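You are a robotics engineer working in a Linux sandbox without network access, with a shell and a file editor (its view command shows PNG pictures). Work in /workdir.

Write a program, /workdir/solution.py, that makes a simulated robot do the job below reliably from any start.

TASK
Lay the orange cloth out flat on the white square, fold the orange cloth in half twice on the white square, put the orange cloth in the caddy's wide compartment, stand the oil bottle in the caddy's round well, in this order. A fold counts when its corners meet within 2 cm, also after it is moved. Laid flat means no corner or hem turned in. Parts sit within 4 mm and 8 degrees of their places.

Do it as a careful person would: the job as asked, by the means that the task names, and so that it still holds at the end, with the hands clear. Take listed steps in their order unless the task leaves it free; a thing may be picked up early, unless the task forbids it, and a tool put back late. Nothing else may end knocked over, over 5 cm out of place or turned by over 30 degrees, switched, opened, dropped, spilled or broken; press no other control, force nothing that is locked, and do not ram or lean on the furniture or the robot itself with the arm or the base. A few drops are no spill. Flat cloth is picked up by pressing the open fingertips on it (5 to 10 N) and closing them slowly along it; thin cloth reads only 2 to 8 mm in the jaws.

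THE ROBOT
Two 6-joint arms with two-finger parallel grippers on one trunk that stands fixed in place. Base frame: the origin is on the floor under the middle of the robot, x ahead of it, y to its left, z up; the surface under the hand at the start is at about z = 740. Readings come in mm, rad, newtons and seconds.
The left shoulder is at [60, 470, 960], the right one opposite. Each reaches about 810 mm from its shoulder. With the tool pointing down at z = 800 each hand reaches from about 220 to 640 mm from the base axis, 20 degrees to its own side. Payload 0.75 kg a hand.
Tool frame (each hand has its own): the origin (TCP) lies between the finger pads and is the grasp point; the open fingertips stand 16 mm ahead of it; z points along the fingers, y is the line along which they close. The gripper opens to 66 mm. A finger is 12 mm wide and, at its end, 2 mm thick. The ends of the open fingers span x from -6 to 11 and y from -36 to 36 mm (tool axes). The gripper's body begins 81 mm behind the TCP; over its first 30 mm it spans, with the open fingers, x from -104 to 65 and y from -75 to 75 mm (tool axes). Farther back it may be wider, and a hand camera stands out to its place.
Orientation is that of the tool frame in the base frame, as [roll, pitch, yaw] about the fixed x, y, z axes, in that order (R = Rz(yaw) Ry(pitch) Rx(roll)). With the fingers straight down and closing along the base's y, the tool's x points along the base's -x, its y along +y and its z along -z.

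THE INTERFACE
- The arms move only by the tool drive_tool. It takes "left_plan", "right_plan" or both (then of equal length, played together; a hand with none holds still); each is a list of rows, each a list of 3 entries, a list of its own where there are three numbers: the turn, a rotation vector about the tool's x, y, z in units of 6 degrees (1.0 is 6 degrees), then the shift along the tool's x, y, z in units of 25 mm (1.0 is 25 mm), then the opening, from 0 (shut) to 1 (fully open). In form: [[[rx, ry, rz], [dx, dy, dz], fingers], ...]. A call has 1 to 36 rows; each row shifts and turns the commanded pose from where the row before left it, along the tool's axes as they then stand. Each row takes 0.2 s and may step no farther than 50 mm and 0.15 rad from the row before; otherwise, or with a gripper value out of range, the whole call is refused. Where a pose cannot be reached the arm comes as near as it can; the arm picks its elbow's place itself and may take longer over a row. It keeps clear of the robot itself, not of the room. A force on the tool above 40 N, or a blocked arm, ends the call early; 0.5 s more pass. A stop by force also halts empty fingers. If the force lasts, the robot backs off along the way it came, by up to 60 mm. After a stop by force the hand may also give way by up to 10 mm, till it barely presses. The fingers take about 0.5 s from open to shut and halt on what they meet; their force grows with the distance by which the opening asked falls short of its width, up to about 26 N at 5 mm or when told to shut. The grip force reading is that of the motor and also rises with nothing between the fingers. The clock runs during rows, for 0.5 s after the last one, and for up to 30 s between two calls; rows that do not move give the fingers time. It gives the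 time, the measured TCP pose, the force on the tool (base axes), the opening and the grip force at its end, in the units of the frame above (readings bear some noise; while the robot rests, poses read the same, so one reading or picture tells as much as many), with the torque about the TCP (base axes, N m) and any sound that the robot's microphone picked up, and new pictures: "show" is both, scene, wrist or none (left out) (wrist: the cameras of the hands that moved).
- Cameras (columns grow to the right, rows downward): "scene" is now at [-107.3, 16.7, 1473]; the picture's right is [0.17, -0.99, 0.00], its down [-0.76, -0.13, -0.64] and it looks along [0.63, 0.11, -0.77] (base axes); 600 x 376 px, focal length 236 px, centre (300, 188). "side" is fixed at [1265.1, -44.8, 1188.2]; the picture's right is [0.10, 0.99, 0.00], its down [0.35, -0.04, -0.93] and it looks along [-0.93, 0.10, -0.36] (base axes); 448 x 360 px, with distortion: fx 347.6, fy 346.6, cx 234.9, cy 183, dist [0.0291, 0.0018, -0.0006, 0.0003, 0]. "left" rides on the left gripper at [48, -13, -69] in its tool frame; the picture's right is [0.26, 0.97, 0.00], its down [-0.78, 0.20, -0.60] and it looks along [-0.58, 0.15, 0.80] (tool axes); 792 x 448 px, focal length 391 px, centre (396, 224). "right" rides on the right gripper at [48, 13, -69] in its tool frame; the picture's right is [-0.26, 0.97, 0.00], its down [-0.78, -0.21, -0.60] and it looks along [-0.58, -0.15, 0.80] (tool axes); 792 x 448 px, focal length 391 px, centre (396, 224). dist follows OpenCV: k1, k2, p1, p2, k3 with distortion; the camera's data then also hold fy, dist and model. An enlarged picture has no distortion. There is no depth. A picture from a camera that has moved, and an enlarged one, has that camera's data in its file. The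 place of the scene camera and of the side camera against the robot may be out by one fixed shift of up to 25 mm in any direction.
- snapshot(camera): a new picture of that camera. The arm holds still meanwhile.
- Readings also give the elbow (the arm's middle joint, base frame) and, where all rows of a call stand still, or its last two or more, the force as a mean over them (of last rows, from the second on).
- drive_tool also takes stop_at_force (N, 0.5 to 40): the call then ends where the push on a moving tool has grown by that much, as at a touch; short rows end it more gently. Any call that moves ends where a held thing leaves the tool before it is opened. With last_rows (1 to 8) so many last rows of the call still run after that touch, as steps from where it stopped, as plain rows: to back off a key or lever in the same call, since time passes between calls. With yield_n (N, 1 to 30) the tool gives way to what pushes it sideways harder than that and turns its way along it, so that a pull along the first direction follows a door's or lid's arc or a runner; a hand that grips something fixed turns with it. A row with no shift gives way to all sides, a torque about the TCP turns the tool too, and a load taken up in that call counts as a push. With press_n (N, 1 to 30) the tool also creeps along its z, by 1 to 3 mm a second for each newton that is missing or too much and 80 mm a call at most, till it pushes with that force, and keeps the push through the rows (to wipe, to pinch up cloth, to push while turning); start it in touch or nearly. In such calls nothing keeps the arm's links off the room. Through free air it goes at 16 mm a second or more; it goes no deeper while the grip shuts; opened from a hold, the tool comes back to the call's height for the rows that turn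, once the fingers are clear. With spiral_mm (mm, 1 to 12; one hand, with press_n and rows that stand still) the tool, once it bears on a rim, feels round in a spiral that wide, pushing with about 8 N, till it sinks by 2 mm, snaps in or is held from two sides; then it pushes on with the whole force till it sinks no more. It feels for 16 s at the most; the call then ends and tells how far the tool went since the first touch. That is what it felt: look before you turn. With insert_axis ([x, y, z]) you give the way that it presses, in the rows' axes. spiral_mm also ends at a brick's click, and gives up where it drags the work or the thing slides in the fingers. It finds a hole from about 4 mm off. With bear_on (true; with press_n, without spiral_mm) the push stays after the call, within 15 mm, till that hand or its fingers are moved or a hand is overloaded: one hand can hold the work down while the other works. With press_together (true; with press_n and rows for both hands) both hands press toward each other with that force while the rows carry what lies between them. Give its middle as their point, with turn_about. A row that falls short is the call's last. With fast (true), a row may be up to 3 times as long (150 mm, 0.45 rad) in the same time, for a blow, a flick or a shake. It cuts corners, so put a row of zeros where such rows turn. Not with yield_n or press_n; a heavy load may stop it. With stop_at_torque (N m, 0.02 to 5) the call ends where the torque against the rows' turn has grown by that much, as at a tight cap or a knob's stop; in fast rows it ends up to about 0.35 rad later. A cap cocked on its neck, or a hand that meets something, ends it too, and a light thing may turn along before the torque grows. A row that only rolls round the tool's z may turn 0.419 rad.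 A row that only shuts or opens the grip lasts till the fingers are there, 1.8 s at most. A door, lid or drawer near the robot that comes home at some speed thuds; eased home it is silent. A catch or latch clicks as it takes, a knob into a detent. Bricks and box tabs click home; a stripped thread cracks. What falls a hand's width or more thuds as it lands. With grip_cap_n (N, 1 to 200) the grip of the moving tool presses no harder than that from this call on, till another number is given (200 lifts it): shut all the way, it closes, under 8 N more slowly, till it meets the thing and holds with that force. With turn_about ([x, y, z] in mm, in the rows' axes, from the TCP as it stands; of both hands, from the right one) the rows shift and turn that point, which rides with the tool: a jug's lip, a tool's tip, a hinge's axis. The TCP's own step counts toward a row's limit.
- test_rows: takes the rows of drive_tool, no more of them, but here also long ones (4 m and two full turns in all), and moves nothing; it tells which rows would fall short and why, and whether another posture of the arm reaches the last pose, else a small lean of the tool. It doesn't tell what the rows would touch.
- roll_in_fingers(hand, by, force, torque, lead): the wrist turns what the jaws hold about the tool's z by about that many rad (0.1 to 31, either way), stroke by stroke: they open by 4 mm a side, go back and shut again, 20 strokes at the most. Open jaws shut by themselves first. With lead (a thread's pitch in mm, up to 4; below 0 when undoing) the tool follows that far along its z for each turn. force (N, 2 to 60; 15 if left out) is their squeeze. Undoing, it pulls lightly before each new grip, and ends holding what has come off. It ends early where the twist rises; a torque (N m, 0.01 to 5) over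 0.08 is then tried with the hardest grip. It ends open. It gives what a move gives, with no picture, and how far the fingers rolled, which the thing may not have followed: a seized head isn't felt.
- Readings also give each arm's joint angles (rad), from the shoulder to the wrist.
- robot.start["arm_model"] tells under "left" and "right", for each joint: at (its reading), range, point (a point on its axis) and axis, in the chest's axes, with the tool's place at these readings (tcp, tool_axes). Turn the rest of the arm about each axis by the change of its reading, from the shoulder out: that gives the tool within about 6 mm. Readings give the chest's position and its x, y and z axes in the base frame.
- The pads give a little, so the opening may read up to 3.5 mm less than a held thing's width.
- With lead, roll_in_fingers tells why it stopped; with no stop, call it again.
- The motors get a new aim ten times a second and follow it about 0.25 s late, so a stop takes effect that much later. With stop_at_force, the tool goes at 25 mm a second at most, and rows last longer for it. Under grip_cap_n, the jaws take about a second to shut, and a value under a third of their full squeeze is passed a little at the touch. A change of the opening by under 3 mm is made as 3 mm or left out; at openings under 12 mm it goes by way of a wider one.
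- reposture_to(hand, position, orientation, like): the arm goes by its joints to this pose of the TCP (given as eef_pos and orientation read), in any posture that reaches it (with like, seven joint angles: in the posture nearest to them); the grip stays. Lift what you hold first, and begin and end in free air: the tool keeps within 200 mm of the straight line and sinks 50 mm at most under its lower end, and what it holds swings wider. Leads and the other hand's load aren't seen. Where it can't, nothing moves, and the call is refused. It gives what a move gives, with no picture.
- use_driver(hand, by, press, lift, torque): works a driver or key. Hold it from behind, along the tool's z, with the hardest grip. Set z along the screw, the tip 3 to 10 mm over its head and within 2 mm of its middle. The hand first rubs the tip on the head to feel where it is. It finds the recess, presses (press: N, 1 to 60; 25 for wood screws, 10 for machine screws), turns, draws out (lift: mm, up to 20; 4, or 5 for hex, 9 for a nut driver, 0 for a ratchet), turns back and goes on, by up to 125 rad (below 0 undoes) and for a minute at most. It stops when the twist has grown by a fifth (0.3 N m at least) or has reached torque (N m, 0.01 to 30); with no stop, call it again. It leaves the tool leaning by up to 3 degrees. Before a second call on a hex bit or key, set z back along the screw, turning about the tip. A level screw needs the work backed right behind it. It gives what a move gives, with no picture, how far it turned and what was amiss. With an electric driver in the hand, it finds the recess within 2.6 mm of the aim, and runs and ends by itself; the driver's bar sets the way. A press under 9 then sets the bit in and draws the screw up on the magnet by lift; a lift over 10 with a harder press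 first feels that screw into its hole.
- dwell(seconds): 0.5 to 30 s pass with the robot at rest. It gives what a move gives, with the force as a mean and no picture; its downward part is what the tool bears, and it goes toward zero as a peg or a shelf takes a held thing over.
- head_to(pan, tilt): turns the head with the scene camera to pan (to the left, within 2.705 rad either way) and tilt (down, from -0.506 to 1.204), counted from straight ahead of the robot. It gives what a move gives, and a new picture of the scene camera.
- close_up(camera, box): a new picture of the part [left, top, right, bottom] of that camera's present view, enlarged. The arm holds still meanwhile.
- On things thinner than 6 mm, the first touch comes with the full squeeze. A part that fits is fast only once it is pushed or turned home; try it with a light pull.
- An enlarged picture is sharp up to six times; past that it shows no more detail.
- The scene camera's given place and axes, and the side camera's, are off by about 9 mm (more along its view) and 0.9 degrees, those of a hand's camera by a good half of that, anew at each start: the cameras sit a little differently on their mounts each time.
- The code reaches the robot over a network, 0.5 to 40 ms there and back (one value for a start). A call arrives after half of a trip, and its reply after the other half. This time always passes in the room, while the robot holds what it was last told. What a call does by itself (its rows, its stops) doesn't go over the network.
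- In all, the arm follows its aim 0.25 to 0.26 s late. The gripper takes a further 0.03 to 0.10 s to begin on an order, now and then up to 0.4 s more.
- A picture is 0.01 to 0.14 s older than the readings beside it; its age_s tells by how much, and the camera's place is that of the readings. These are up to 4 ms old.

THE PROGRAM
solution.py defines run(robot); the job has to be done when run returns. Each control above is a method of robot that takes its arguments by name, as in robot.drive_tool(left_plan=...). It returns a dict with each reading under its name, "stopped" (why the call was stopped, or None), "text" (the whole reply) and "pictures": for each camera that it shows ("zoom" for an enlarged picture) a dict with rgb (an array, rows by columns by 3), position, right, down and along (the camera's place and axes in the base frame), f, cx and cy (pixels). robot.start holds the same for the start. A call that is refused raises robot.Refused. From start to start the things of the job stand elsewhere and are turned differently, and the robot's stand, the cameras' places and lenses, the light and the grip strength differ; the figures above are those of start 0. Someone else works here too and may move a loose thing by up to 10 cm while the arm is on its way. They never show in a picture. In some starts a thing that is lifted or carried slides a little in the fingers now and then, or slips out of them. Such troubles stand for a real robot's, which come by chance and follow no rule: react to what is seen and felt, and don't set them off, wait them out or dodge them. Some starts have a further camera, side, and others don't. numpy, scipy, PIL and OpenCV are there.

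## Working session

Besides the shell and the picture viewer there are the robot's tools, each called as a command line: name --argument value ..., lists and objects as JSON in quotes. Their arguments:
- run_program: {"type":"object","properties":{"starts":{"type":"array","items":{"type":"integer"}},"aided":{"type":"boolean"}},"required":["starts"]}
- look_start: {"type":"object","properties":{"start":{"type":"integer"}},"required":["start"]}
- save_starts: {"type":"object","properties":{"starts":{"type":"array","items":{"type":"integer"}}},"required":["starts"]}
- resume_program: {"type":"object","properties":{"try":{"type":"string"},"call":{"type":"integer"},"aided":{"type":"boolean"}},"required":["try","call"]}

Start 0 reads:
time_s: 0.0
left_eef_pos: [308.4, 172.5, 1092.4]
left_orientation: [3.131, -0.009, 3.14]
left_contact_force: [0.6, -0.4, 0.4]
left_wrist_torque: [0.02, 0.0, -0.01]
left_grip_width: 65.9
left_grip_force: 0.0
left_joint angles: [0.874, 0.113, 0.0, 1.319, 0.0, 1.723, 0.871]
left_elbow: [120.0, 398.0, 1250.9]
right_eef_pos: [321.1, -146.2, 1040.8]
right_orientation: [-3.131, -0.009, -3.137]
right_contact_force: [-0.2, -0.7, -0.1]
right_wrist_torque: [0.01, 0.04, -0.02]
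right_grip_width: 65.9
right_grip_force: 0.2
right_joint angles: [0.892, 0.204, 0.0, 1.37, 0.002, 1.583, 0.887]
right_elbow: [135.2, -377.1, 1242.3]
chest position: [-0.3, 0.0, 960.1]
chest axes: [[1.0, 0.0, 0.0], [0.0, 1.0, 0.0], [0.0, 0.0, 1.0]]
head pan, tilt: [0.166, 0.874]
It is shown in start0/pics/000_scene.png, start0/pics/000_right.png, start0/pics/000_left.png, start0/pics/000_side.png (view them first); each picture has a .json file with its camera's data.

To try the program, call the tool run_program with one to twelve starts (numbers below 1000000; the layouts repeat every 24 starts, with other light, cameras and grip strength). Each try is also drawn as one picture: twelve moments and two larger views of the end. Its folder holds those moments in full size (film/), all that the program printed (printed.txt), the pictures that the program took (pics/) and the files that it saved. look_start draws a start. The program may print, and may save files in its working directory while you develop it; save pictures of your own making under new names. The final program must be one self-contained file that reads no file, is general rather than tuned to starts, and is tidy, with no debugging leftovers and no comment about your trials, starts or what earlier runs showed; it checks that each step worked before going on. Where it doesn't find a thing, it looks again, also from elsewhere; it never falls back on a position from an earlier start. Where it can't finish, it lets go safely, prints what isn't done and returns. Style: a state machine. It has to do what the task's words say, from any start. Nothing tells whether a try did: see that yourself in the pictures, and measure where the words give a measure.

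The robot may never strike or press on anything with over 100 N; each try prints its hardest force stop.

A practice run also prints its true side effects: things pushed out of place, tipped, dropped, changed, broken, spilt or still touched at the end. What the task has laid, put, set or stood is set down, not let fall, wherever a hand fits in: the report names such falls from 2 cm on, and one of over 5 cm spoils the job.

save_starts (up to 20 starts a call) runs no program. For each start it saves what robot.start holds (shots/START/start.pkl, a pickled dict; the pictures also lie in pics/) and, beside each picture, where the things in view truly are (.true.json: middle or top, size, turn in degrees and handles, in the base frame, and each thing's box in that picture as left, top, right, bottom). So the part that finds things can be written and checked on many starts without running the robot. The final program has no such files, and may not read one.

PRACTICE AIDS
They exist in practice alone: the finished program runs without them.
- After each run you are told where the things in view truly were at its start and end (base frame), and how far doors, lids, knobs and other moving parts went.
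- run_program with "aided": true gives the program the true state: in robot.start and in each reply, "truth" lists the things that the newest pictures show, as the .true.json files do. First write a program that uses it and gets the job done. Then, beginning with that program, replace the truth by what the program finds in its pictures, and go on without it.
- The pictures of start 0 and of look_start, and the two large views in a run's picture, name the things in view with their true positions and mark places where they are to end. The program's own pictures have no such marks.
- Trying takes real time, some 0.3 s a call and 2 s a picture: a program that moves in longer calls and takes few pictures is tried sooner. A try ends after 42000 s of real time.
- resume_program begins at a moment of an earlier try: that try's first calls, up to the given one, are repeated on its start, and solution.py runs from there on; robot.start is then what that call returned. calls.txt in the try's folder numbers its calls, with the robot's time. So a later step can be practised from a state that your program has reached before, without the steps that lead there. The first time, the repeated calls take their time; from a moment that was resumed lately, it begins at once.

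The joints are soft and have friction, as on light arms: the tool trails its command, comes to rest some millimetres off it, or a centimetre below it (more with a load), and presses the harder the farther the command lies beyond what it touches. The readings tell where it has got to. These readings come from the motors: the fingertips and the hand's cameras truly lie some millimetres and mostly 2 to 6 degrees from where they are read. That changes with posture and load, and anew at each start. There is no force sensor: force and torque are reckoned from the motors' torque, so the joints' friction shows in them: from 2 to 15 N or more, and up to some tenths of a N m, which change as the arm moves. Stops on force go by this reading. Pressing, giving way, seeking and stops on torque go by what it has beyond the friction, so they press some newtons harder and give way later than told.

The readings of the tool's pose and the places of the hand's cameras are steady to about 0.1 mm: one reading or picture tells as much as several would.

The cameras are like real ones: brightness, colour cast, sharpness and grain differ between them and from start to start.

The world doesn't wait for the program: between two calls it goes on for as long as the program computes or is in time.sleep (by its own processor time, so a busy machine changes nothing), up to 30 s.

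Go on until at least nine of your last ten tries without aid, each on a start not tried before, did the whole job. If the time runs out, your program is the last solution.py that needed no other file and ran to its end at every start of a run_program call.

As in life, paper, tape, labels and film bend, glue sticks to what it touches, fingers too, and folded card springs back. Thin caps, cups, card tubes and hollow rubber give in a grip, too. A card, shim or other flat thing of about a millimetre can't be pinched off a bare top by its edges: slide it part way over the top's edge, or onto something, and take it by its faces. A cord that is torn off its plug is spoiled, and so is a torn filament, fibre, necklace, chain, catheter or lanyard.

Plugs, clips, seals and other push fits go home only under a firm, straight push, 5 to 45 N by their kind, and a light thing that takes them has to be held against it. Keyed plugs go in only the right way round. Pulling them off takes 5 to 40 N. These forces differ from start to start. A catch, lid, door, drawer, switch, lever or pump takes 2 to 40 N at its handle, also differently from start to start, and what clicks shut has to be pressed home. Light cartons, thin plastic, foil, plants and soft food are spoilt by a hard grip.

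```bash
cd /workdir && ls -laR . | head -50 && cat start0/pics/*.json && nproc && python3 --version
```

```text
.:
total 16
drwxr-xr-x  4 agent agent 4096 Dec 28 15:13 .
drwxr-xr-x 22 root  root  4096 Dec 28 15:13 ..
drwxr-xr-x  2 agent agent 4096 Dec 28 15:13 pics
drwxr-xr-x  3 agent agent 4096 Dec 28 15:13 start0

./pics:
total 8
drwxr-xr-x 2 agent agent 4096 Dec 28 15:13 .
drwxr-xr-x 4 agent agent 4096 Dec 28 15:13 ..

./start0:
total 12
drwxr-xr-x 3 agent agent 4096 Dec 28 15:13 .
drwxr-xr-x 4 agent agent 4096 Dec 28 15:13 ..
drwxr-xr-x 2 agent agent 4096 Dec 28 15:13 pics

./start0/pics:
total 1524
drwxr-xr-x 2 agent agent   4096 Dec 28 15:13 .
drwxr-xr-x 3 agent agent   4096 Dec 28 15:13 ..
-rw-r--r-- 1 agent agent    196 Jan  1  1970 000_left.json
-rw-r--r-- 1 agent agent 465717 Jan  1  1970 000_left.png
-rw-r--r-- 1 agent agent    198 Jan  1  1970 000_right.json
-rw-r--r-- 1 agent agent 504809 Jan  1  1970 000_right.png
-rw-r--r-- 1 agent agent    195 Jan  1  1970 000_scene.json
-rw-r--r-- 1 agent agent 346806 Jan  1  1970 000_scene.png
-rw-r--r-- 1 agent agent    274 Jan  1  1970 000_side.json
-rw-r--r-- 1 agent agent 211528 Jan  1  1970 000_side.png
{"position": [261.5, 158.9, 1162.8], "right": [-0.2516, 0.9677, 0.0141], "down": [0.7819, 0.1947, 0.5923], "along": [0.5704, 0.1601, -0.8056], "f": 391.0, "cx": 396.0, "cy": 224.0, "age_s": 0.038}{"position": [274.0, -132.0, 1110.6], "right": [0.2534, 0.9673, -0.012], "down": [0.7819, -0.1976, 0.5913], "along": [0.5696, -0.1592, -0.8064], "f": 391.0, "cx": 396.0, "cy": 224.0, "age_s": 0.029}{"position": [-107.3, 16.7, 1473.0], "right": [0.165, -0.9863, 0.0], "down": [-0.7567, -0.1266, -0.6414], "along": [0.6326, 0.1058, -0.7672], "f": 235.6, "cx": 300.0, "cy": 188.0, "age_s": 0.022}{"position": [1265.1, -44.8, 1188.2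], "right": [0.1018, 0.9948, 0.0], "down": [0.3537, -0.0362, -0.9347], "along": [-0.9298, 0.0952, -0.3556], "f": 347.6, "cx": 234.9, "cy": 183.0, "fy": 346.6, "dist": [0.0291, 0.0018, -0.0006, 0.0003, 0], "model": "radial", "age_s": 0.092}2
Python 3.13.15
```

View /workdir/start0/pics/000_scene.png

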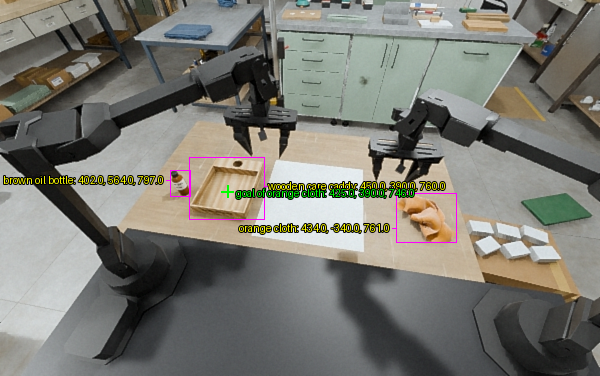

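View /workdir/start0/pics/000_right.png

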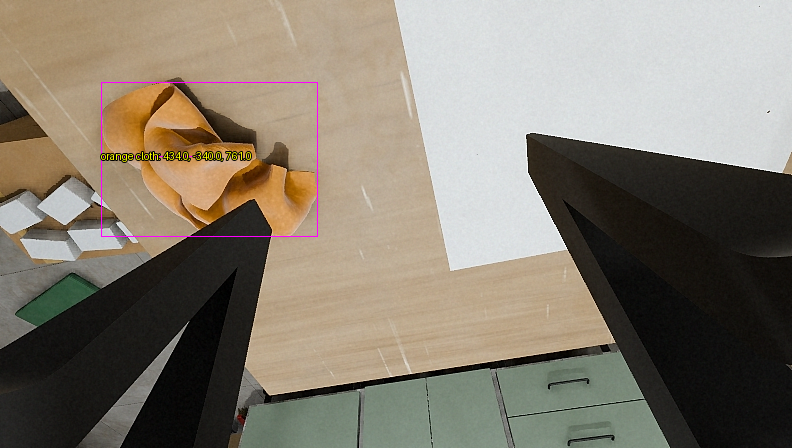

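View /workdir/start0/pics/000_left.png

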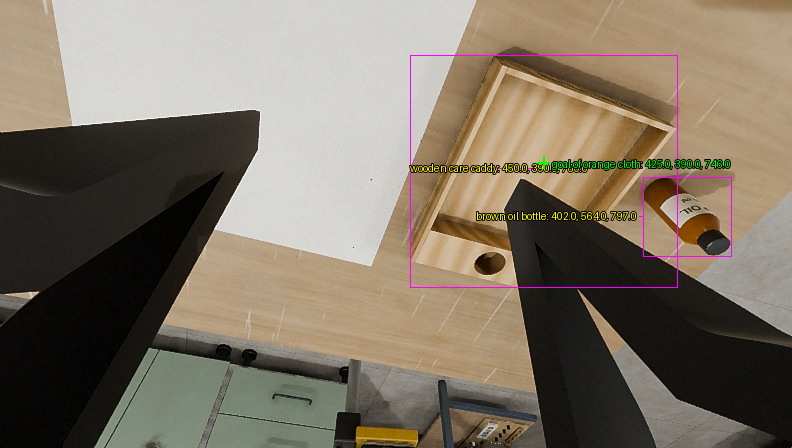

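View /workdir/start0/pics/000_side.png

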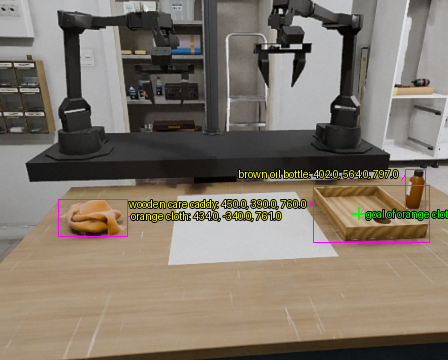

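save_starts --starts '[0,1,2,3,4,5,6,7,8,9,10,11]'

```text
shots/0: start.pkl, pics/000_scene.true.json, pics/000_right.true.json, pics/000_left.true.json, pics/000_side.true.json
shots/1: start.pkl, pics/000_scene.true.json, pics/000_right.true.json, pics/000_left.true.json, pics/000_side.true.json
shots/2: start.pkl, pics/000_scene.true.json, pics/000_right.true.json, pics/000_left.true.json, pics/000_side.true.json
shots/3: start.pkl, pics/000_scene.true.json, pics/000_right.true.json, pics/000_left.true.json, pics/000_side.true.json
shots/4: start.pkl, pics/000_scene.true.json, pics/000_right.true.json, pics/000_left.true.json, pics/000_side.true.json
shots/5: start.pkl, pics/000_scene.true.json, pics/000_right.true.json, pics/000_left.true.json, pics/000_side.true.json
shots/6: start.pkl, pics/000_scene.true.json, pics/000_right.true.json, pics/000_left.true.json, pics/000_side.true.json
shots/7: start.pkl, pics/000_scene.true.json, pics/000_right.true.json, pics/000_left.true.json, pics/000_side.true.json
shots/8: start.pkl, pics/000_scene.true.json, pics/000_right.true.json, pics/000_left.true.json, pics/000_side.true.json
shots/9: start.pkl, pics/000_scene.true.json, pics/000_right.true.json, pics/000_left.true.json, pics/000_side.true.json
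shots/10: start.pkl, pics/000_scene.true.json, pics/000_right.true.json, pics/000_left.true.json, pics/000_side.true.json
shots/11: start.pkl, pics/000_scene.true.json, pics/000_right.true.json, pics/000_left.true.json, pics/000_side.true.json
```

```bash
cd /workdir && ls -R . | head -80; pip list 2>/dev/null; free -g
```

```text
.:
pics
shots
start0

./pics:

./shots:
0
1
10
11
2
3
4
5
6
7
8
9

./shots/0:
pics
start.pkl

./shots/0/pics:
000_left.json
000_left.png
000_left.true.json
000_right.json
000_right.png
000_right.true.json
000_scene.json
000_scene.png
000_scene.true.json
000_side.json
000_side.png
000_side.true.json

./shots/1:
pics
start.pkl

./shots/1/pics:
000_left.json
000_left.png
000_left.true.json
000_right.json
000_right.png
000_right.true.json
000_scene.json
000_scene.png
000_scene.true.json
000_side.json
000_side.png
000_side.true.json

./shots/10:
pics
start.pkl

./shots/10/pics:
000_left.json
000_left.png
000_left.true.json
000_right.json
000_right.png
000_right.true.json
000_scene.json
000_scene.png
000_scene.true.json
000_side.json
000_side.png
000_side.true.json

./shots/11:
pics
start.pkl

./shots/11/pics:
               total        used        free      shared  buff/cache   available
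Mem:               3           0           3           0           0           3
Swap:              0           0           0
```

```bash
cd /workdir && cat shots/0/pics/000_scene.true.json; echo; python3 -c "
import pickle,numpy as np
s=pickle.load(open('shots/0/start.pkl','rb'))
for k,v in s.items():
    if k=='pictures':
        for c,p in v.items(): print(c,{a:(b.shape if hasattr(b,'shape') and b.size>10 else b) for a,b in p.items()})
    else: print(repr(k),repr(v))
import cv2,scipy,PIL;print(cv2.__version__,scipy.__version__,np.__version__)
"; python3 -c "import matplotlib"; python3 -c "import mujoco"; python3 -c "import numba"; which gcc g++ cc
```

```text
{"time_s": 0.0, "things": [{"name": "orange cloth", "centre": [434.0, -340.0, 761.0], "corners": [[334.0, -350.0, 742.0], [384.0, -446.0, 742.0], [504.0, -318.0, 761.0], [456.0, -250.0, 741.0]], "top_z": 795.0, "own_corners": [[487.0, -353.0, 741.0], [456.0, -250.0, 741.0], [454.0, -362.0, 773.0], [384.0, -446.0, 742.0]], "lies_open": 0.22, "box": [396, 193, 456, 242]}, {"name": "white square", "top": [450.0, 60.0, 740.0], "size": [380.0, 380.0], "yaw": -90.0}, {"name": "caddy's wide compartment", "top": [425.0, 390.0, 746.0], "size": [190.0, 196.0], "yaw": -90.0}, {"name": "brown oil bottle", "centre": [402.0, 564.0, 797.0], "size": [40.0, 40.0, 114.0], "yaw": -81.0, "tilt": 0, "foot_top_z": [740.0, 854.0], "box": [170, 170, 190, 196]}, {"name": "wooden care caddy", "centre": [450.0, 390.0, 760.0], "size": [204.0, 260.0, 40.0], "yaw": -90.0, "tilt": 0, "foot_top_z": [740.0, 780.0], "box": [189, 157, 264, 219]}]}
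'stopped' None
'text' 'time_s: 0.0\nleft_eef_pos: [308.4, 172.5, 1092.4]\nleft_orientation: [3.131, -0.009, 3.14]\nleft_contact_force: [0.6, -0.4, 0.4]\nleft_wrist_torque: [0.02, 0.0, -0.01]\nleft_grip_width: 65.9\nleft_grip_force: 0.0\nleft_joint angles: [0.874, 0.113, 0.0, 1.319, 0.0, 1.723, 0.871]\nleft_elbow: [120.0, 398.0, 1250.9]\nright_eef_pos: [321.1, -146.2, 1040.8]\nright_orientation: [-3.131, -0.009, -3.137]\nright_contact_force: [-0.2, -0.7, -0.1]\nright_wrist_torque: [0.01, 0.04, -0.02]\nright_grip_width: 65.9\nright_grip_force: 0.2\nright_joint angles: [0.892, 0.204, 0.0, 1.37, 0.002, 1.583, 0.887]\nright_elbow: [135.2, -377.1, 1242.3]\nchest position: [-0.3, 0.0, 960.1]\nchest axes: [[1.0, 0.0, 0.0], [0.0, 1.0, 0.0], [0.0, 0.0, 1.0]]\nhead pan, tilt: [0.166, 0.874]'
'time_s' 0.0
'left_eef_pos' [308.4, 172.5, 1092.4]
'left_orientation' [3.131, -0.009, 3.14]
'left_contact_force' [0.6, -0.4, 0.4]
'left_wrist_torque' [0.02, 0.0, -0.01]
'left_grip_width' 65.9
'left_grip_force' 0.0
'left_joint angles' [0.874, 0.113, 0.0, 1.319, 0.0, 1.723, 0.871]
'left_elbow' [120.0, 398.0, 1250.9]
'right_eef_pos' [321.1, -146.2, 1040.8]
'right_orientation' [-3.131, -0.009, -3.137]
'right_contact_force' [-0.2, -0.7, -0.1]
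'right_wrist_torque' [0.01, 0.04, -0.02]
'right_grip_width' 65.9
'right_grip_force' 0.2
'right_joint angles' [0.892, 0.204, 0.0, 1.37, 0.002, 1.583, 0.887]
'right_elbow' [135.2, -377.1, 1242.3]
'chest position' [-0.3, 0.0, 960.1]
'chest axes' [[1.0, 0.0, 0.0], [0.0, 1.0, 0.0], [0.0, 0.0, 1.0]]
'head pan, tilt' [0.166, 0.874]
scene {'position': array([-107.3,   16.7, 1473. ]), 'right': array([ 0.165 , -0.9863,  0.    ]), 'down': array([-0.7567, -0.1266, -0.6414]), 'along': array([ 0.6326,  0.1058, -0.7672]), 'f': 235.6, 'cx': 300.0, 'cy': 188.0, 'age_s': 0.022, 'rgb': (376, 600, 3)}
right {'position': array([ 274. , -132. , 1110.6]), 'right': array([ 0.2534,  0.9673, -0.012 ]), 'down': array([ 0.7819, -0.1976,  0.5913]), 'along': array([ 0.5696, -0.1592, -0.8064]), 'f': 391.0, 'cx': 396.0, 'cy': 224.0, 'age_s': 0.029, 'rgb': (448, 792, 3)}
left {'position': array([ 261.5,  158.9, 1162.8]), 'right': array([-0.2516,  0.9677,  0.0141]), 'down': array([0.7819, 0.1947, 0.5923]), 'along': array([ 0.5704,  0.1601, -0.8056]), 'f': 391.0, 'cx': 396.0, 'cy': 224.0, 'age_s': 0.038, 'rgb': (448, 792, 3)}
side {'position': array([1265.1,  -44.8, 1188.2]), 'right': array([0.1018, 0.9948, 0.    ]), 'down': array([ 0.3537, -0.0362, -0.9347]), 'along': array([-0.9298,  0.0952, -0.3556]), 'f': 347.6, 'cx': 234.9, 'cy': 183.0, 'fy': 346.6, 'dist': array([ 0.0291,  0.0018, -0.0006,  0.0003,  0.    ]), 'model': 'radial', 'age_s': 0.092, 'rgb': (360, 448, 3)}
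'arm_model' {'left': {'at': [0.87458, 0.11414, 0.0, 1.31982, 0.00035, 1.72247, 0.87144], 'range': [[-3.05433, 3.05433], [-1.81514, 1.22173], [0.0, 0.0], [0.03491, 3.10669], [-3.05433, 3.05433], [-1.8326, 2.19911], [-3.05433, 3.05433]], 'point': [[60.0, 470.0, -48.0], [60.0, 470.0, 0.0], [60.0, 470.0, 0.0], [119.9, 398.4, 291.3], [246.9, 246.4, 318.5], [310.5, 170.4, 332.2], [309.4, 171.5, 227.4]], 'axis': [[0.0, 0.0, -1.0], [0.7672, 0.6414, 0.0], [0.0, 0.0, 0.0], [0.7672, 0.6414, 0.0], [-0.6354, 0.7601, -0.1364], [0.7673, 0.6413, -0.0004], [0.0099, -0.0112, 0.9999]], 'slides': [False, False, False, False, False, False, False], 'tcp': [308.6, 172.6, 132.4], 'tool_axes': [[-1.0, 0.0024, 0.0091], [0.0025, 0.9999, 0.0112], [-0.0091, 0.0112, -0.9999]]}, 'right': {'at': [0.89151, 0.20368, 0.0, 1.37043, 0.00105, 1.58266, 0.8861], 'range': [[-3.05433, 3.05433], [-1.81514, 1.22173], [0.0, 0.0], [0.03491, 3.10669], [-3.05433, 3.05433], [-1.8326, 2.19911], [-3.05433, 3.05433]], 'point': [[60.0, -470.0, -48.1], [60.0, -470.0, 0.0], [60.0, -470.0, 0.0], [134.8, -377.4, 281.7], [260.4, -221.8, 281.1], [323.2, -144.0, 280.8], [322.1, -145.2, 176.0]], 'axis': [[0.0, 0.0, 1.0], [-0.778, 0.6282, 0.0], [0.0, 0.0, 0.0], [-0.778, 0.6282, 0.0], [0.6282, 0.778, -0.0033], [-0.778, 0.6282, 0.001], [-0.0103, -0.0112, -0.9999]], 'slides': [False, False, False, False, False, False, False], 'tcp': [321.2, -146.2, 81.0], 'tool_axes': [[-0.9999, -0.0046, 0.0095], [-0.0047, 0.9999, -0.0111], [-0.0095, -0.0112, -0.9999]]}}
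4.12.0 1.16.1 2.3.5Traceback (most recent call last):
  File "<string>", line 1, in <module>
    import matplotlib
ModuleNotFoundError: No module named 'matplotlib'
Traceback (most recent call last):
  File "<string>", line 1, in <module>
    import numba
ModuleNotFoundError: No module named 'numba'
which: no gcc in (/usr/local/sbin:/usr/local/bin:/usr/sbin:/usr/bin:/sbin:/bin)
which: no g++ in (/usr/local/sbin:/usr/local/bin:/usr/sbin:/usr/bin:/sbin:/bin)
which: no cc in (/usr/local/sbin:/usr/local/bin:/usr/sbin:/usr/bin:/sbin:/bin)
```

```bash
cd /workdir && python3 -c "
import json,glob
for i in range(12):
    t=json.load(open(f'shots/{i}/pics/000_scene.true.json'))
    print(i, json.dumps(t)[:1500])
from PIL import Image
W=Image.new('RGB',(1800,376*4))
for i in range(12):
    W.paste(Image.open(f'shots/{i}/pics/000_scene.png'),((i%3)*600,(i//3)*376))
W.save('pics/m_scene.png')
"
```

```text
0 {"time_s": 0.0, "things": [{"name": "orange cloth", "centre": [434.0, -340.0, 761.0], "corners": [[334.0, -350.0, 742.0], [384.0, -446.0, 742.0], [504.0, -318.0, 761.0], [456.0, -250.0, 741.0]], "top_z": 795.0, "own_corners": [[487.0, -353.0, 741.0], [456.0, -250.0, 741.0], [454.0, -362.0, 773.0], [384.0, -446.0, 742.0]], "lies_open": 0.22, "box": [396, 193, 456, 242]}, {"name": "white square", "top": [450.0, 60.0, 740.0], "size": [380.0, 380.0], "yaw": -90.0}, {"name": "caddy's wide compartment", "top": [425.0, 390.0, 746.0], "size": [190.0, 196.0], "yaw": -90.0}, {"name": "brown oil bottle", "centre": [402.0, 564.0, 797.0], "size": [40.0, 40.0, 114.0], "yaw": -81.0, "tilt": 0, "foot_top_z": [740.0, 854.0], "box": [170, 170, 190, 196]}, {"name": "wooden care caddy", "centre": [450.0, 390.0, 760.0], "size": [204.0, 260.0, 40.0], "yaw": -90.0, "tilt": 0, "foot_top_z": [740.0, 780.0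], "box": [189, 157, 264, 219]}]}
1 {"time_s": 0.0, "things": [{"name": "orange cloth", "centre": [444.0, -402.0, 762.0], "corners": [[392.0, -520.0, 743.0], [455.0, -508.0, 752.0], [468.0, -313.0, 751.0], [395.0, -314.0, 752.0]], "top_z": 793.0, "own_corners": [[485.0, -389.0, 741.0], [419.0, -309.0, 741.0], [492.0, -358.0, 742.0], [392.0, -520.0, 743.0]], "lies_open": 0.21, "box": [353, 206, 411, 236]}, {"name": "white square", "top": [500.0, 10.0, 740.0], "size": [380.0, 380.0], "yaw": -90.0}, {"name": "caddy's wide compartment", "top": [475.0, 340.0, 746.0], "size": [190.0, 196.0], "yaw": -90.0}, {"name": "brown oil bottle", "centre": [453.0, 483.0, 797.0], "size": [40.0, 40.0, 114.0], "yaw": -90.0, "tilt": 0, "foot_top_z": [740.0, 854.0], "box": [119, 225, 144, 251]}]}
2 {"time_s": 0.0, "things": [{"name": "orange cloth", "centre": [557.0, -337.0, 762.0], "corners": [[468.0, -397.0, 741.0], [531.0, -443.0, 741.0], [620.0, -320.0, 768.0], [550.0, -238.0, 741.0]], "top_z": 790.0, "own_corners": [[597.0, -345.0, 741.0], [550.0, -238.0, 741.0], [620.0, -320.0, 768.0], [531.0, -443.0, 741.0]], "lies_open": 0.19, "box": [401, 219, 471, 265]}, {"name": "white square", "top": [550.0, 60.0, 740.0], "size": [380.0, 380.0], "yaw": -90.0}, {"name": "caddy's wide compartment", "top": [525.0, 390.0, 746.0], "size": [190.0, 196.0], "yaw": -90.0}, {"name": "brown oil bottle", "centre": [515.0, 556.0, 797.0], "size": [40.0, 40.0, 114.0], "yaw": -88.0, "tilt": 0, "foot_top_z": [740.0, 854.0], "box": [161, 196, 181, 225]}]}
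3 {"time_s": 0.0, "things": [{"name": "orange cloth", "centre": [542.0, -361.0, 761.0], "corners": [[430.0, -428.0, 754.0], [474.0, -448.0, 770.0], [599.0, -293.0, 775.0], [554.0, -260.0, 742.0]], "top_z": 799.0, "own_corners": [[589.0, -368.0, 741.0], [554.0, -260.0, 742.0], [608.0, -356.0, 768.0], [467.0, -448.0, 741.0]], "lies_open": 0.19, "box": [412, 141, 475, 188]}, {"name": "white square", "top": [500.0, 10.0, 740.0], "size": [380.0, 380.0], "yaw": -90.0}, {"name": "caddy's wide compartment", "top": [475.0, 340.0, 746.0], "size": [190.0, 196.0], "yaw": -90.0}, {"name": "brown oil bottle", "centre": [486.0, 499.0, 797.0], "size": [40.0, 40.0, 114.0], "yaw": -95.0, "tilt": 0, "foot_top_z": [740.0, 854.0], "box": [199, 112, 218, 140]}]}
4 {"time_s": 0.0, "things": [{"name": "orange cloth", "centre": [479.0, -332.0, 763.0], "corners": [[428.0, -448.0, 758.0], [453.0, -472.0, 759.0], [515.0, -250.0, 772.0], [448.0, -226.0, 746.0]], "top_z": 804.0, "own_corners": [[532.0, -323.0, 741.0], [464.0, -260.0, 741.0], [529.0, -320.0, 780.0], [444.0, -459.0, 741.0]], "lies_open": 0.2, "box": [364, 206, 432, 237]}, {"name": "white square", "top": [450.0, 10.0, 740.0], "size": [380.0, 380.0], "yaw": -90.0}, {"name": "caddy's wide compartment", "top": [425.0, 340.0, 746.0], "size": [190.0, 196.0], "yaw": -90.0}, {"name": "brown oil bottle", "centre": [432.0, 479.0, 797.0], "size": [40.0, 40.0, 114.0], "yaw": -87.0, "tilt": 0, "foot_top_z": [740.0, 854.0], "box": [157, 210, 178, 237]}, {"name": "wooden care caddy", "centre": [450.0, 340.0, 760.0], "size": [204.0, 260.0, 40.0], "yaw": -90.0, "tilt": 0, "foot_top_z": [740.0, 780.0], "box": [167, 197, 245, 261]}]}
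5 {"time_s": 0.0, "things": [{"name": "orange cloth", "centre": [519.0, -290.0, 761.0], "corners": [[428.0, -390.0, 755.0], [472.0, -413.0, 741.0], [577.0, -259.0, 761.0], [524.0, -194.0, 744.0]], "top_z": 805.0, "own_corners": [[554.0, -300.0, 741.0], [524.0, -194.0, 744.0], [572.0, -290.0, 769.0], [472.0, -413.0, 741.0]], "lies_open": 0.21, "box": [349, 132, 407, 170]}, {"name": "white square", "top": [500.0, 110.0, 740.0], "size": [380.0, 380.0], "yaw": -90.0}, {"name": "caddy's wide compartment", "top": [475.0, 440.0, 746.0], "size": [190.0, 196.0], "yaw": -90.0}, {"name": "brown oil bottle", "centre": [514.0, 602.0, 797.0], "size": [40.0, 40.0, 114.0], "yaw": -68.0, "tilt": 0, "foot_top_z": [740.0, 854.0], "box": [127, 127, 153, 155]}, {"name": "wooden care caddy", "centre": [500.0, 440.0, 760.0], "size": [204.0, 260.0, 40.0], "yaw": -90.0, "tilt": 0, "foot_top_z": [740.0, 780.0], "box": [144, 123, 220, 181]}]}
6 {"time_s": 0.0, "things": [{"name": "orange cloth", "centre": [511.0, -379.0, 759.0], "corners": [[427.0, -444.0, 747.0], [522.0, -502.0, 746.0], [569.0, -343.0, 762.0], [474.0, -303.0, 754.0]], "top_z": 806.0, "own_corners": [[560.0, -370.0, 741.0], [484.0, -304.0, 741.0], [477.0, -313.0, 806.0], [458.0, -516.0, 741.0]], "lies_open": 0.25, "box": [371, 180, 443, 219]}, {"name": "white square", "top": [500.0, 10.0, 740.0], "size": [380.0, 380.0], "yaw": -90.0}, {"name": "caddy's wide compartment", "top": [475.0, 340.0, 746.0], "size": [190.0, 196.0], "yaw": -90.0}, {"name": "brown oil bottle", "centre": [506.0, 508.0, 797.0], "size": [40.0, 40.0, 114.0], "yaw": -90.0, "tilt": 0, "foot_top_z": [740.0, 854.0], "box": [104, 191, 133, 222]}]}
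7 {"time_s": 0.0, "things": [{"name": "orange cloth", "centre": [457.0, -335.0, 760.0], "corners": [[376.0, -306.0, 741.0], [393.0, -444.0, 741.0], [518.0, -360.0, 775.0], [480.0, -242.0, 744.0]], "top_z": 803.0, "own_corners": [[511.0, -348.0, 741.0], [453.0, -252.0, 742.0], [395.0, -275.0, 799.0], [393.0, -444.0, 741.0]], "lies_open": 0.25, "box": [421, 201, 496, 256]}, {"name": "white square", "top": [450.0, 60.0, 740.0], "size": [380.0, 380.0], "yaw": -90.0}, {"name": "caddy's wide compartment", "top": [425.0, 390.0, 746.0], "size": [190.0, 196.0], "yaw": -90.0}, {"name": "brown oil bottle", "centre": [419.0, 572.0, 797.0], "size": [40.0, 40.0, 114.0], "yaw": -117.0, "tilt": 0, "foot_top_z": [740.0, 854.0], "box": [159, 161, 181, 192]}, {"name": "wooden care caddy", "centre": [450.0, 390.0, 760.0], "size": [204.0, 260.0, 40.0], "yaw": -90.0, "tilt": 0, "foot_top_z": [740.0, 780.0], "box": [179, 152, 268, 226]}]}
8 {"time_s": 0.0, "things": [{"name": "orange cloth", "centre": [425.0, -413.0, 761.0], "corners": [[349.0, -492.0, 742.0], [417.0, -523.0, 750.0], [472.0, -340.0, 751.0], [409.0, -324.0, 751.0]], "top_z": 799.0, "own_corners": [[472.0, -408.0, 741.0], [423.0, -323.0, 741.0], [482.0, -367.0, 764.0], [349.0, -492.0, 742.0]], "lies_open": 0.2, "box": [416, 171, 490, 214]}, {"name": "white square", "top": [400.0, 10.0, 740.0], "size": [380.0, 380.0], "yaw": -90.0}, {"name": "caddy's wide compartment", "top": [375.0, 340.0, 746.0], "size": [190.0, 196.0], "yaw": -90.0}, {"name": "brown oil bottle", "centre": [348.0, 506.0, 797.0], "size": [40.0, 40.0, 114.0], "yaw": -120.0, "tilt": 0, "foot_top_z": [740.0, 854.0], "box": [107, 179, 139, 212]}, {"name": "wooden care caddy", "centre": [400.0, 340.0, 760.0], "size": [204.0, 260.0, 40.0], "yaw": -90.0, "tilt": 0, "foot_top_z":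 [740.0, 780.0], "box": [139, 152, 235, 233]}]}
9 {"time_s": 0.0, "things": [{"name": "orange cloth", "centre": [476.0, -311.0, 761.0], "corners": [[392.0, -409.0, 741.0], [434.0, -432.0, 741.0], [535.0, -262.0, 770.0], [482.0, -206.0, 742.0]], "top_z": 800.0, "own_corners": [[512.0, -328.0, 741.0], [482.0, -206.0, 742.0], [535.0, -262.0, 770.0], [392.0, -409.0, 741.0]], "lies_open": 0.21, "box": [353, 139, 419, 175]}, {"name": "white square", "top": [550.0, 60.0, 740.0], "size": [380.0, 380.0], "yaw": -90.0}, {"name": "caddy's wide compartment", "top": [525.0, 390.0, 746.0], "size": [190.0, 196.0], "yaw": -90.0}, {"name": "brown oil bottle", "centre": [563.0, 564.0, 797.0], "size": [40.0, 40.0, 114.0], "yaw": -68.0, "tilt": 0, "foot_top_z": [740.0, 854.0], "box": [134, 115, 159, 144]}]}
10 {"time_s": 0.0, "things": [{"name": "orange cloth", "centre": [535.0, -362.0, 762.0], "corners": [[471.0, -487.0, 741.0], [523.0, -483.0, 743.0], [608.0, -326.0, 783.0], [490.0, -282.0, 756.0]], "top_z": 803.0, "own_corners": [[576.0, -358.0, 741.0], [517.0, -273.0, 741.0], [608.0, -326.0, 783.0], [471.0, -487.0, 741.0]], "lies_open": 0.22, "box": [364, 199, 420, 225]}, {"name": "white square", "top": [600.0, 10.0, 740.0], "size": [380.0, 380.0], "yaw": -90.0}, {"name": "caddy's wide compartment", "top": [575.0, 340.0, 746.0], "size": [190.0, 196.0], "yaw": -90.0}, {"name": "brown oil bottle", "centre": [597.0, 520.0, 797.0], "size": [40.0, 40.0, 114.0], "yaw": -93.0, "tilt": 0, "foot_top_z": [740.0, 854.0], "box": [169, 182, 187, 206]}]}
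11 {"time_s": 0.0, "things": [{"name": "orange cloth", "centre": [500.0, -407.0, 759.0], "corners": [[405.0, -444.0, 743.0], [429.0, -523.0, 755.0], [569.0, -406.0, 762.0], [499.0, -300.0, 741.0]], "top_z": 793.0, "own_corners": [[553.0, -402.0, 741.0], [499.0, -300.0, 741.0], [449.0, -411.0, 776.0], [479.0, -518.0, 741.0]], "lies_open": 0.26, "box": [337, 172, 400, 205]}, {"name": "white square", "top": [500.0, -90.0, 740.0], "size": [380.0, 380.0], "yaw": -90.0}, {"name": "caddy's wide compartment", "top": [475.0, 240.0, 746.0], "size": [190.0, 196.0], "yaw": -90.0}, {"name": "brown oil bottle", "centre": [464.0, 423.0, 797.0], "size": [40.0, 40.0, 114.0], "yaw": -123.0, "tilt": 0, "foot_top_z": [740.0, 854.0], "box": [112, 212, 141, 240]}]}
```

View /workdir/pics/m_scene.png

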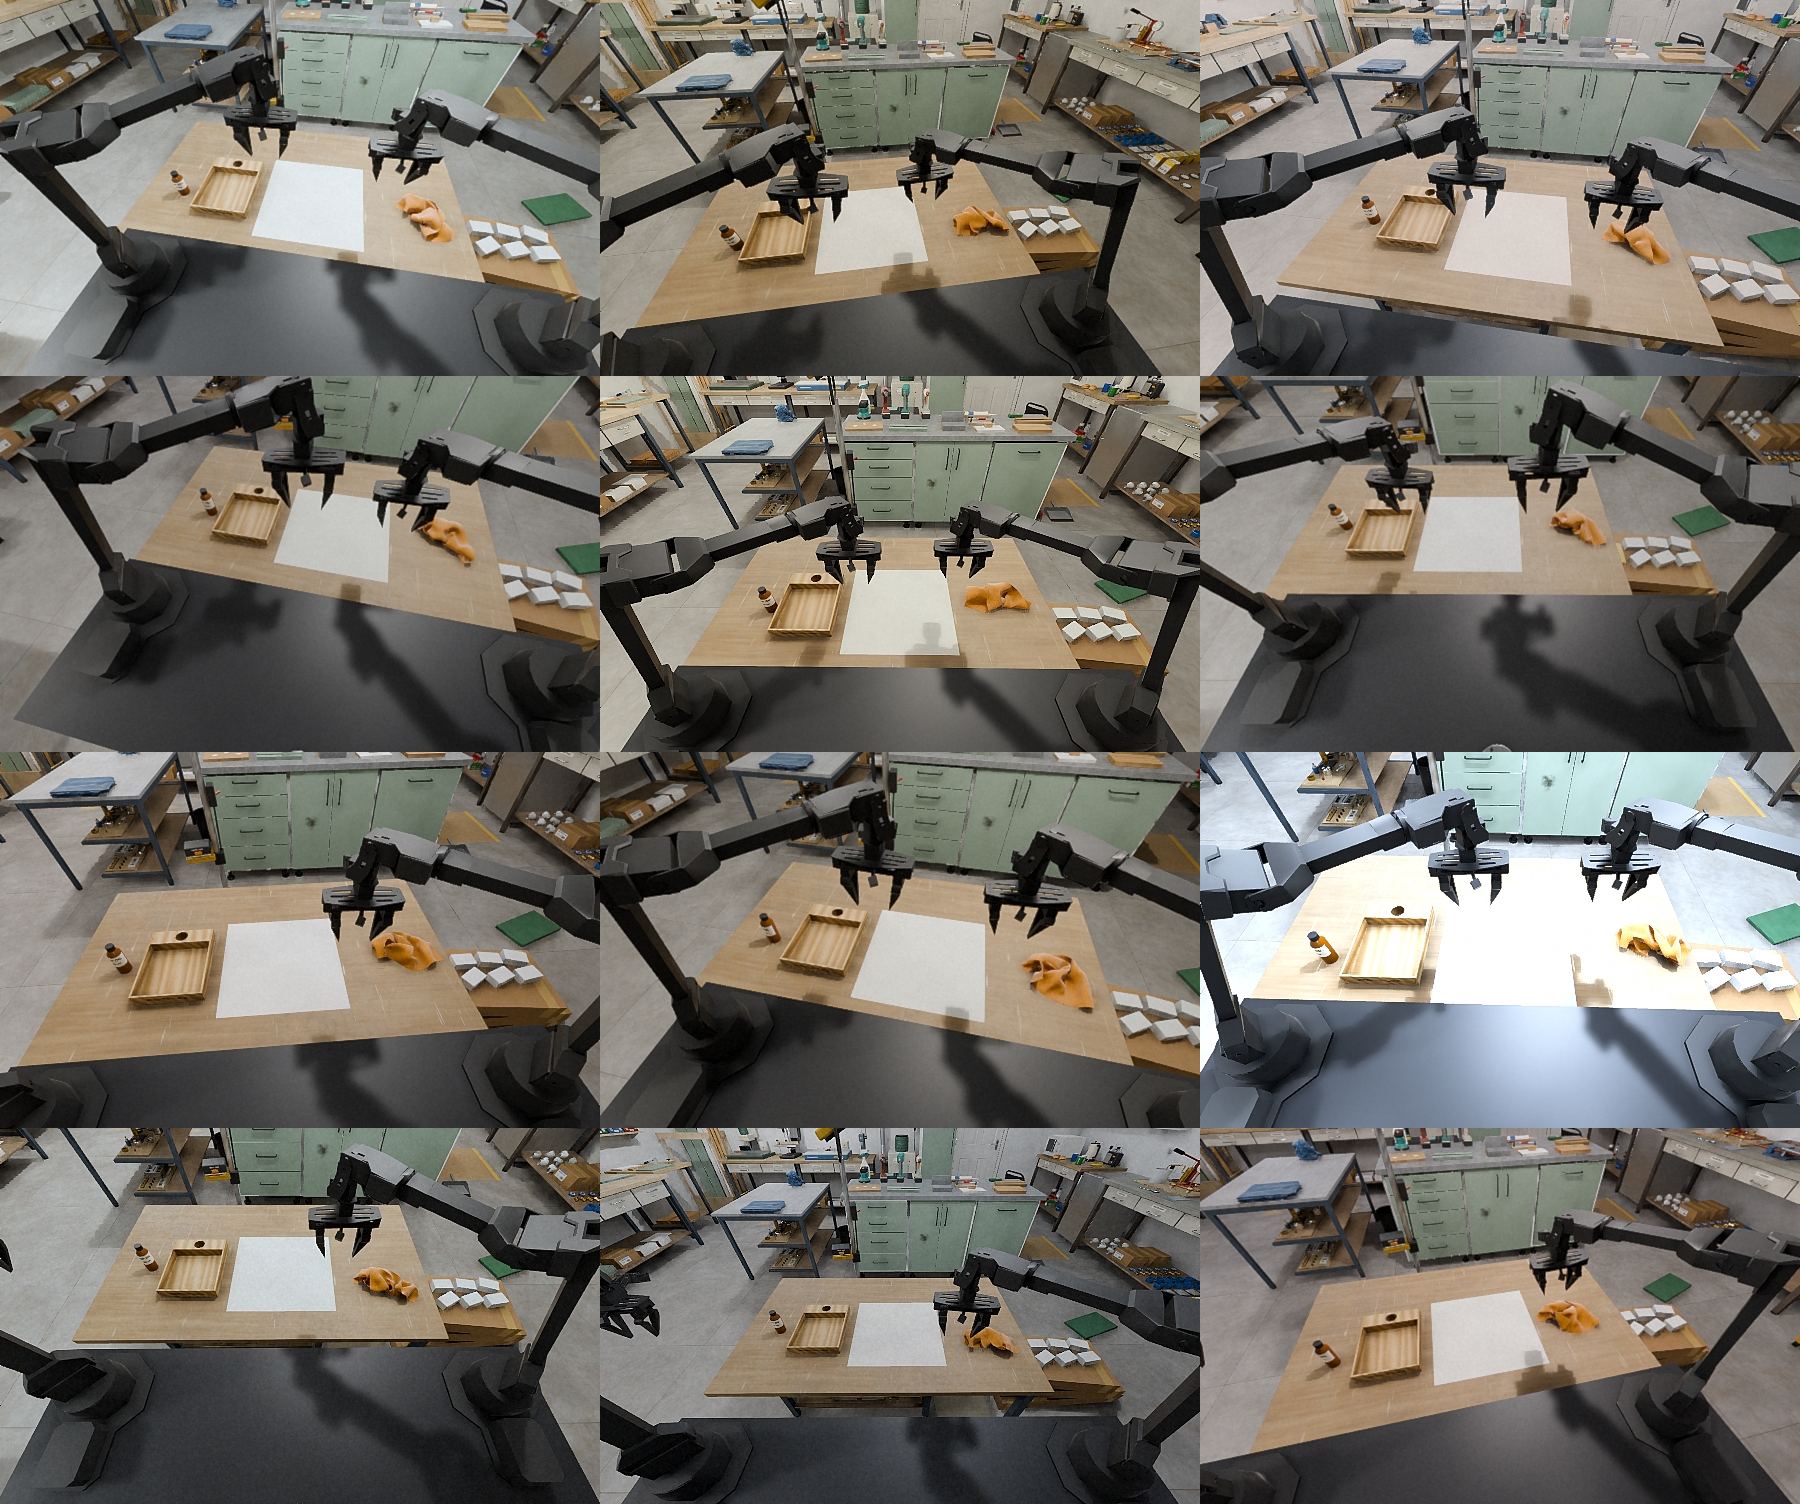

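save_starts --starts '[12,13,14,15,16,17,18,19,20,21,22,23]'

```text
shots/12: start.pkl, pics/000_scene.true.json, pics/000_right.true.json, pics/000_left.true.json, pics/000_side.true.json
shots/13: start.pkl, pics/000_scene.true.json, pics/000_right.true.json, pics/000_left.true.json, pics/000_side.true.json
shots/14: start.pkl, pics/000_scene.true.json, pics/000_right.true.json, pics/000_left.true.json, pics/000_side.true.json
shots/15: start.pkl, pics/000_scene.true.json, pics/000_right.true.json, pics/000_left.true.json, pics/000_side.true.json
shots/16: start.pkl, pics/000_scene.true.json, pics/000_right.true.json, pics/000_left.true.json, pics/000_side.true.json
shots/17: start.pkl, pics/000_scene.true.json, pics/000_right.true.json, pics/000_left.true.json, pics/000_side.true.json
shots/18: start.pkl, pics/000_scene.true.json, pics/000_right.true.json, pics/000_left.true.json, pics/000_side.true.json
shots/19: start.pkl, pics/000_scene.true.json, pics/000_right.true.json, pics/000_left.true.json, pics/000_side.true.json
shots/20: start.pkl, pics/000_scene.true.json, pics/000_right.true.json, pics/000_left.true.json, pics/000_side.true.json
shots/21: start.pkl, pics/000_scene.true.json, pics/000_right.true.json, pics/000_left.true.json, pics/000_side.true.json
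shots/22: start.pkl, pics/000_scene.true.json, pics/000_right.true.json, pics/000_left.true.json, pics/000_side.true.json
shots/23: start.pkl, pics/000_scene.true.json, pics/000_right.true.json, pics/000_left.true.json, pics/000_side.true.json
```

```bash
cd /workdir && python3 -c "
import json,glob,pickle
for i in range(24):
    T={}
    for c in ['scene','left','right','side']:
        try:
            for t in json.load(open(f'shots/{i}/pics/000_{c}.true.json'))['things']: T[t['name']]=t
        except Exception as e: pass
    s=pickle.load(open(f'shots/{i}/start.pkl','rb'))
    print(i,'sq',T['white square']['top'],T['white square']['yaw'],'cad',T.get('wooden care caddy',{}).get('centre'),T.get('wooden care caddy',{}).get('yaw'),'bot',T['brown oil bottle']['centre'][:2],'cl',T['orange cloth']['centre'][:2],list(s['pictures']),s['left_eef_pos'],s['right_eef_pos'],s['pictures']['scene']['f'],s['pictures']['left']['f'],s['chest position'])
from PIL import Image
W=Image.new('RGB',(1800,376*4))
for i in range(12):
    W.paste(Image.open(f'shots/{i+12}/pics/000_scene.png'),((i%3)*600,(i//3)*376))
W.save('pics/m_scene2.png')
"
```

```text
0 sq [450.0, 60.0, 740.0] -90.0 cad [450.0, 390.0, 760.0] -90.0 bot [402.0, 564.0] cl [434.0, -340.0] ['scene', 'right', 'left', 'side'] [308.4, 172.5, 1092.4] [321.1, -146.2, 1040.8] 235.6 391.0 [-0.3, 0.0, 960.1]
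1 sq [500.0, 10.0, 740.0] -90.0 cad None None bot [453.0, 483.0] cl [444.0, -402.0] ['scene', 'right', 'left', 'side'] [268.7, 106.6, 1067.3] [382.2, -163.5, 983.4] 234.5 391.0 [0.0, 0.1, 960.0]
2 sq [550.0, 60.0, 740.0] -90.0 cad None None bot [515.0, 556.0] cl [557.0, -337.0] ['scene', 'right', 'left', 'side'] [326.2, 134.0, 1048.0] [376.8, -177.1, 993.8] 268.5 391.0 [-0.1, 0.1, 960.1]
3 sq [500.0, 10.0, 740.0] -90.0 cad None None bot [486.0, 499.0] cl [542.0, -361.0] ['scene', 'right', 'left', 'side'] [276.1, 84.9, 1069.0] [325.6, -134.8, 989.7] 244.4 391.0 [-0.1, 0.0, 960.0]
4 sq [450.0, 10.0, 740.0] -90.0 cad [450.0, 340.0, 760.0] -90.0 bot [432.0, 479.0] cl [479.0, -332.0] ['scene', 'right', 'left', 'side'] [330.1, 125.8, 1017.6] [385.9, -156.7, 982.9] 248.2 391.0 [0.0, -0.1, 959.9]
5 sq [500.0, 110.0, 740.0] -90.0 cad [500.0, 440.0, 760.0] -90.0 bot [514.0, 602.0] cl [519.0, -290.0] ['scene', 'right', 'left', 'side'] [347.8, 230.7, 1001.7] [274.9, -88.3, 1079.8] 234.9 391.0 [0.0, 0.1, 960.1]
6 sq [500.0, 10.0, 740.0] -90.0 cad None None bot [506.0, 508.0] cl [511.0, -379.0] ['scene', 'right', 'left', 'side'] [337.7, 702.8, 1023.9] [316.0, -158.0, 1041.0] 286.9 391.0 [0.0, -0.0, 960.1]
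7 sq [450.0, 60.0, 740.0] -90.0 cad [450.0, 390.0, 760.0] -90.0 bot [419.0, 572.0] cl [457.0, -335.0] ['scene', 'right', 'left', 'side'] [312.7, 164.5, 1072.6] [331.3, -120.2, 1030.2] 277.1 391.0 [0.1, 0.0, 959.8]
8 sq [400.0, 10.0, 740.0] -90.0 cad [400.0, 340.0, 760.0] -90.0 bot [348.0, 506.0] cl [425.0, -413.0] ['scene', 'right', 'left', 'side'] [342.4, 82.5, 1012.5] [381.3, -223.8, 983.5] 299.4 391.0 [0.0, -0.1, 960.1]
9 sq [550.0, 60.0, 740.0] -90.0 cad None None bot [563.0, 564.0] cl [476.0, -311.0] ['scene', 'right', 'left', 'side'] [313.5, 728.7, 1013.5] [339.9, -93.4, 1031.2] 243.2 391.0 [-0.0, -0.1, 960.0]
10 sq [600.0, 10.0, 740.0] -90.0 cad None None bot [597.0, 520.0] cl [535.0, -362.0] ['scene', 'right', 'left', 'side'] [335.4, 706.0, 1013.8] [317.8, -154.3, 1037.8] 223.6 391.0 [0.0, 0.3, 960.1]
11 sq [500.0, -90.0, 740.0] -90.0 cad None None bot [464.0, 423.0] cl [500.0, -407.0] ['scene', 'right', 'left', 'side'] [376.6, 642.5, 951.0] [398.0, -292.2, 993.8] 247.5 391.0 [0.2, 0.0, 960.0]
12 sq [600.0, 10.0, 740.0] -90.0 cad None None bot [567.0, 528.0] cl [587.0, -316.0] ['scene', 'right', 'left', 'side'] [335.3, 706.5, 1054.2] [361.7, -208.1, 1052.9] 243.6 391.0 [0.1, -0.0, 960.0]
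13 sq [550.0, 10.0, 740.0] -90.0 cad [550.0, 340.0, 760.0] -90.0 bot [532.0, 502.0] cl [493.0, -355.0] ['scene', 'right', 'left', 'side'] [332.4, 119.2, 1001.1] [320.2, -148.6, 1058.5] 275.5 391.0 [-0.1, 0.2, 959.9]
14 sq [500.0, 10.0, 740.0] -90.0 cad None None bot [491.0, 498.0] cl [504.0, -298.0] ['scene', 'right', 'left', 'side'] [261.5, 122.9, 1088.9] [369.2, -193.9, 992.3] 309.1 391.0 [0.1, 0.1, 960.1]
15 sq [400.0, 10.0, 740.0] -90.0 cad [400.0, 340.0, 760.0] -90.0 bot [386.0, 507.0] cl [441.0, -340.0] ['scene', 'right', 'left', 'side'] [382.2, 165.5, 962.3] [265.6, -114.3, 1080.5] 246.6 391.0 [0.2, 0.2, 959.7]
16 sq [550.0, 60.0, 740.0] -90.0 cad None None bot [527.0, 564.0] cl [589.0, -334.0] ['scene', 'right', 'left', 'side'] [306.2, 176.4, 1080.0] [320.3, -148.1, 1037.9] 286.3 391.0 [-0.3, 0.0, 960.0]
17 sq [500.0, 10.0, 740.0] -90.0 cad None None bot [453.0, 524.0] cl [538.0, -324.0] ['scene', 'right', 'left', 'side'] [273.3, 94.0, 1082.9] [363.1, -205.5, 1018.6] 240.5 391.0 [0.0, 0.0, 960.1]
18 sq [600.0, 10.0, 740.0] -90.0 cad None None bot [567.0, 513.0] cl [565.0, -333.0] ['scene', 'right', 'left', 'side'] [335.3, 704.8, 992.2] [330.1, -124.0, 999.8] 310.9 391.0 [0.0, 0.0, 960.1]
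19 sq [500.0, 10.0, 740.0] -90.0 cad None None bot [506.0, 515.0] cl [531.0, -298.0] ['scene', 'right', 'left', 'side'] [337.0, 702.7, 999.4] [378.5, -174.6, 998.1] 225.7 391.0 [0.1, 0.1, 960.1]
20 sq [550.0, 60.0, 740.0] -90.0 cad None None bot [501.0, 539.0] cl [537.0, -344.0] ['scene', 'right', 'left', 'side'] [324.8, 138.3, 1043.5] [373.3, -185.8, 1009.1] 293.2 391.0 [-0.1, -0.0, 960.0]
21 sq [400.0, 10.0, 740.0] -90.0 cad [400.0, 340.0, 760.0] -90.0 bot [368.0, 504.0] cl [429.0, -349.0] ['scene', 'right', 'left', 'side'] [324.4, 139.3, 1002.8] [307.4, -173.9, 1093.0] 290.3 391.0 [-0.1, 0.1, 959.9]
22 sq [500.0, 10.0, 740.0] -90.0 cad [500.0, 340.0, 760.0] -90.0 bot [510.0, 513.0] cl [500.0, -410.0] ['scene', 'right', 'left', 'side'] [335.4, 107.6, 1001.8] [319.0, -151.8, 1054.6] 236.9 391.0 [0.1, -0.0, 960.1]
23 sq [600.0, 10.0, 740.0] -90.0 cad None None bot [586.0, 497.0] cl [555.0, -325.0] ['scene', 'right', 'left', 'side'] [317.6, 155.4, 1039.9] [390.8, -144.2, 962.5] 253.9 391.0 [-0.1, 0.1, 960.0]
```

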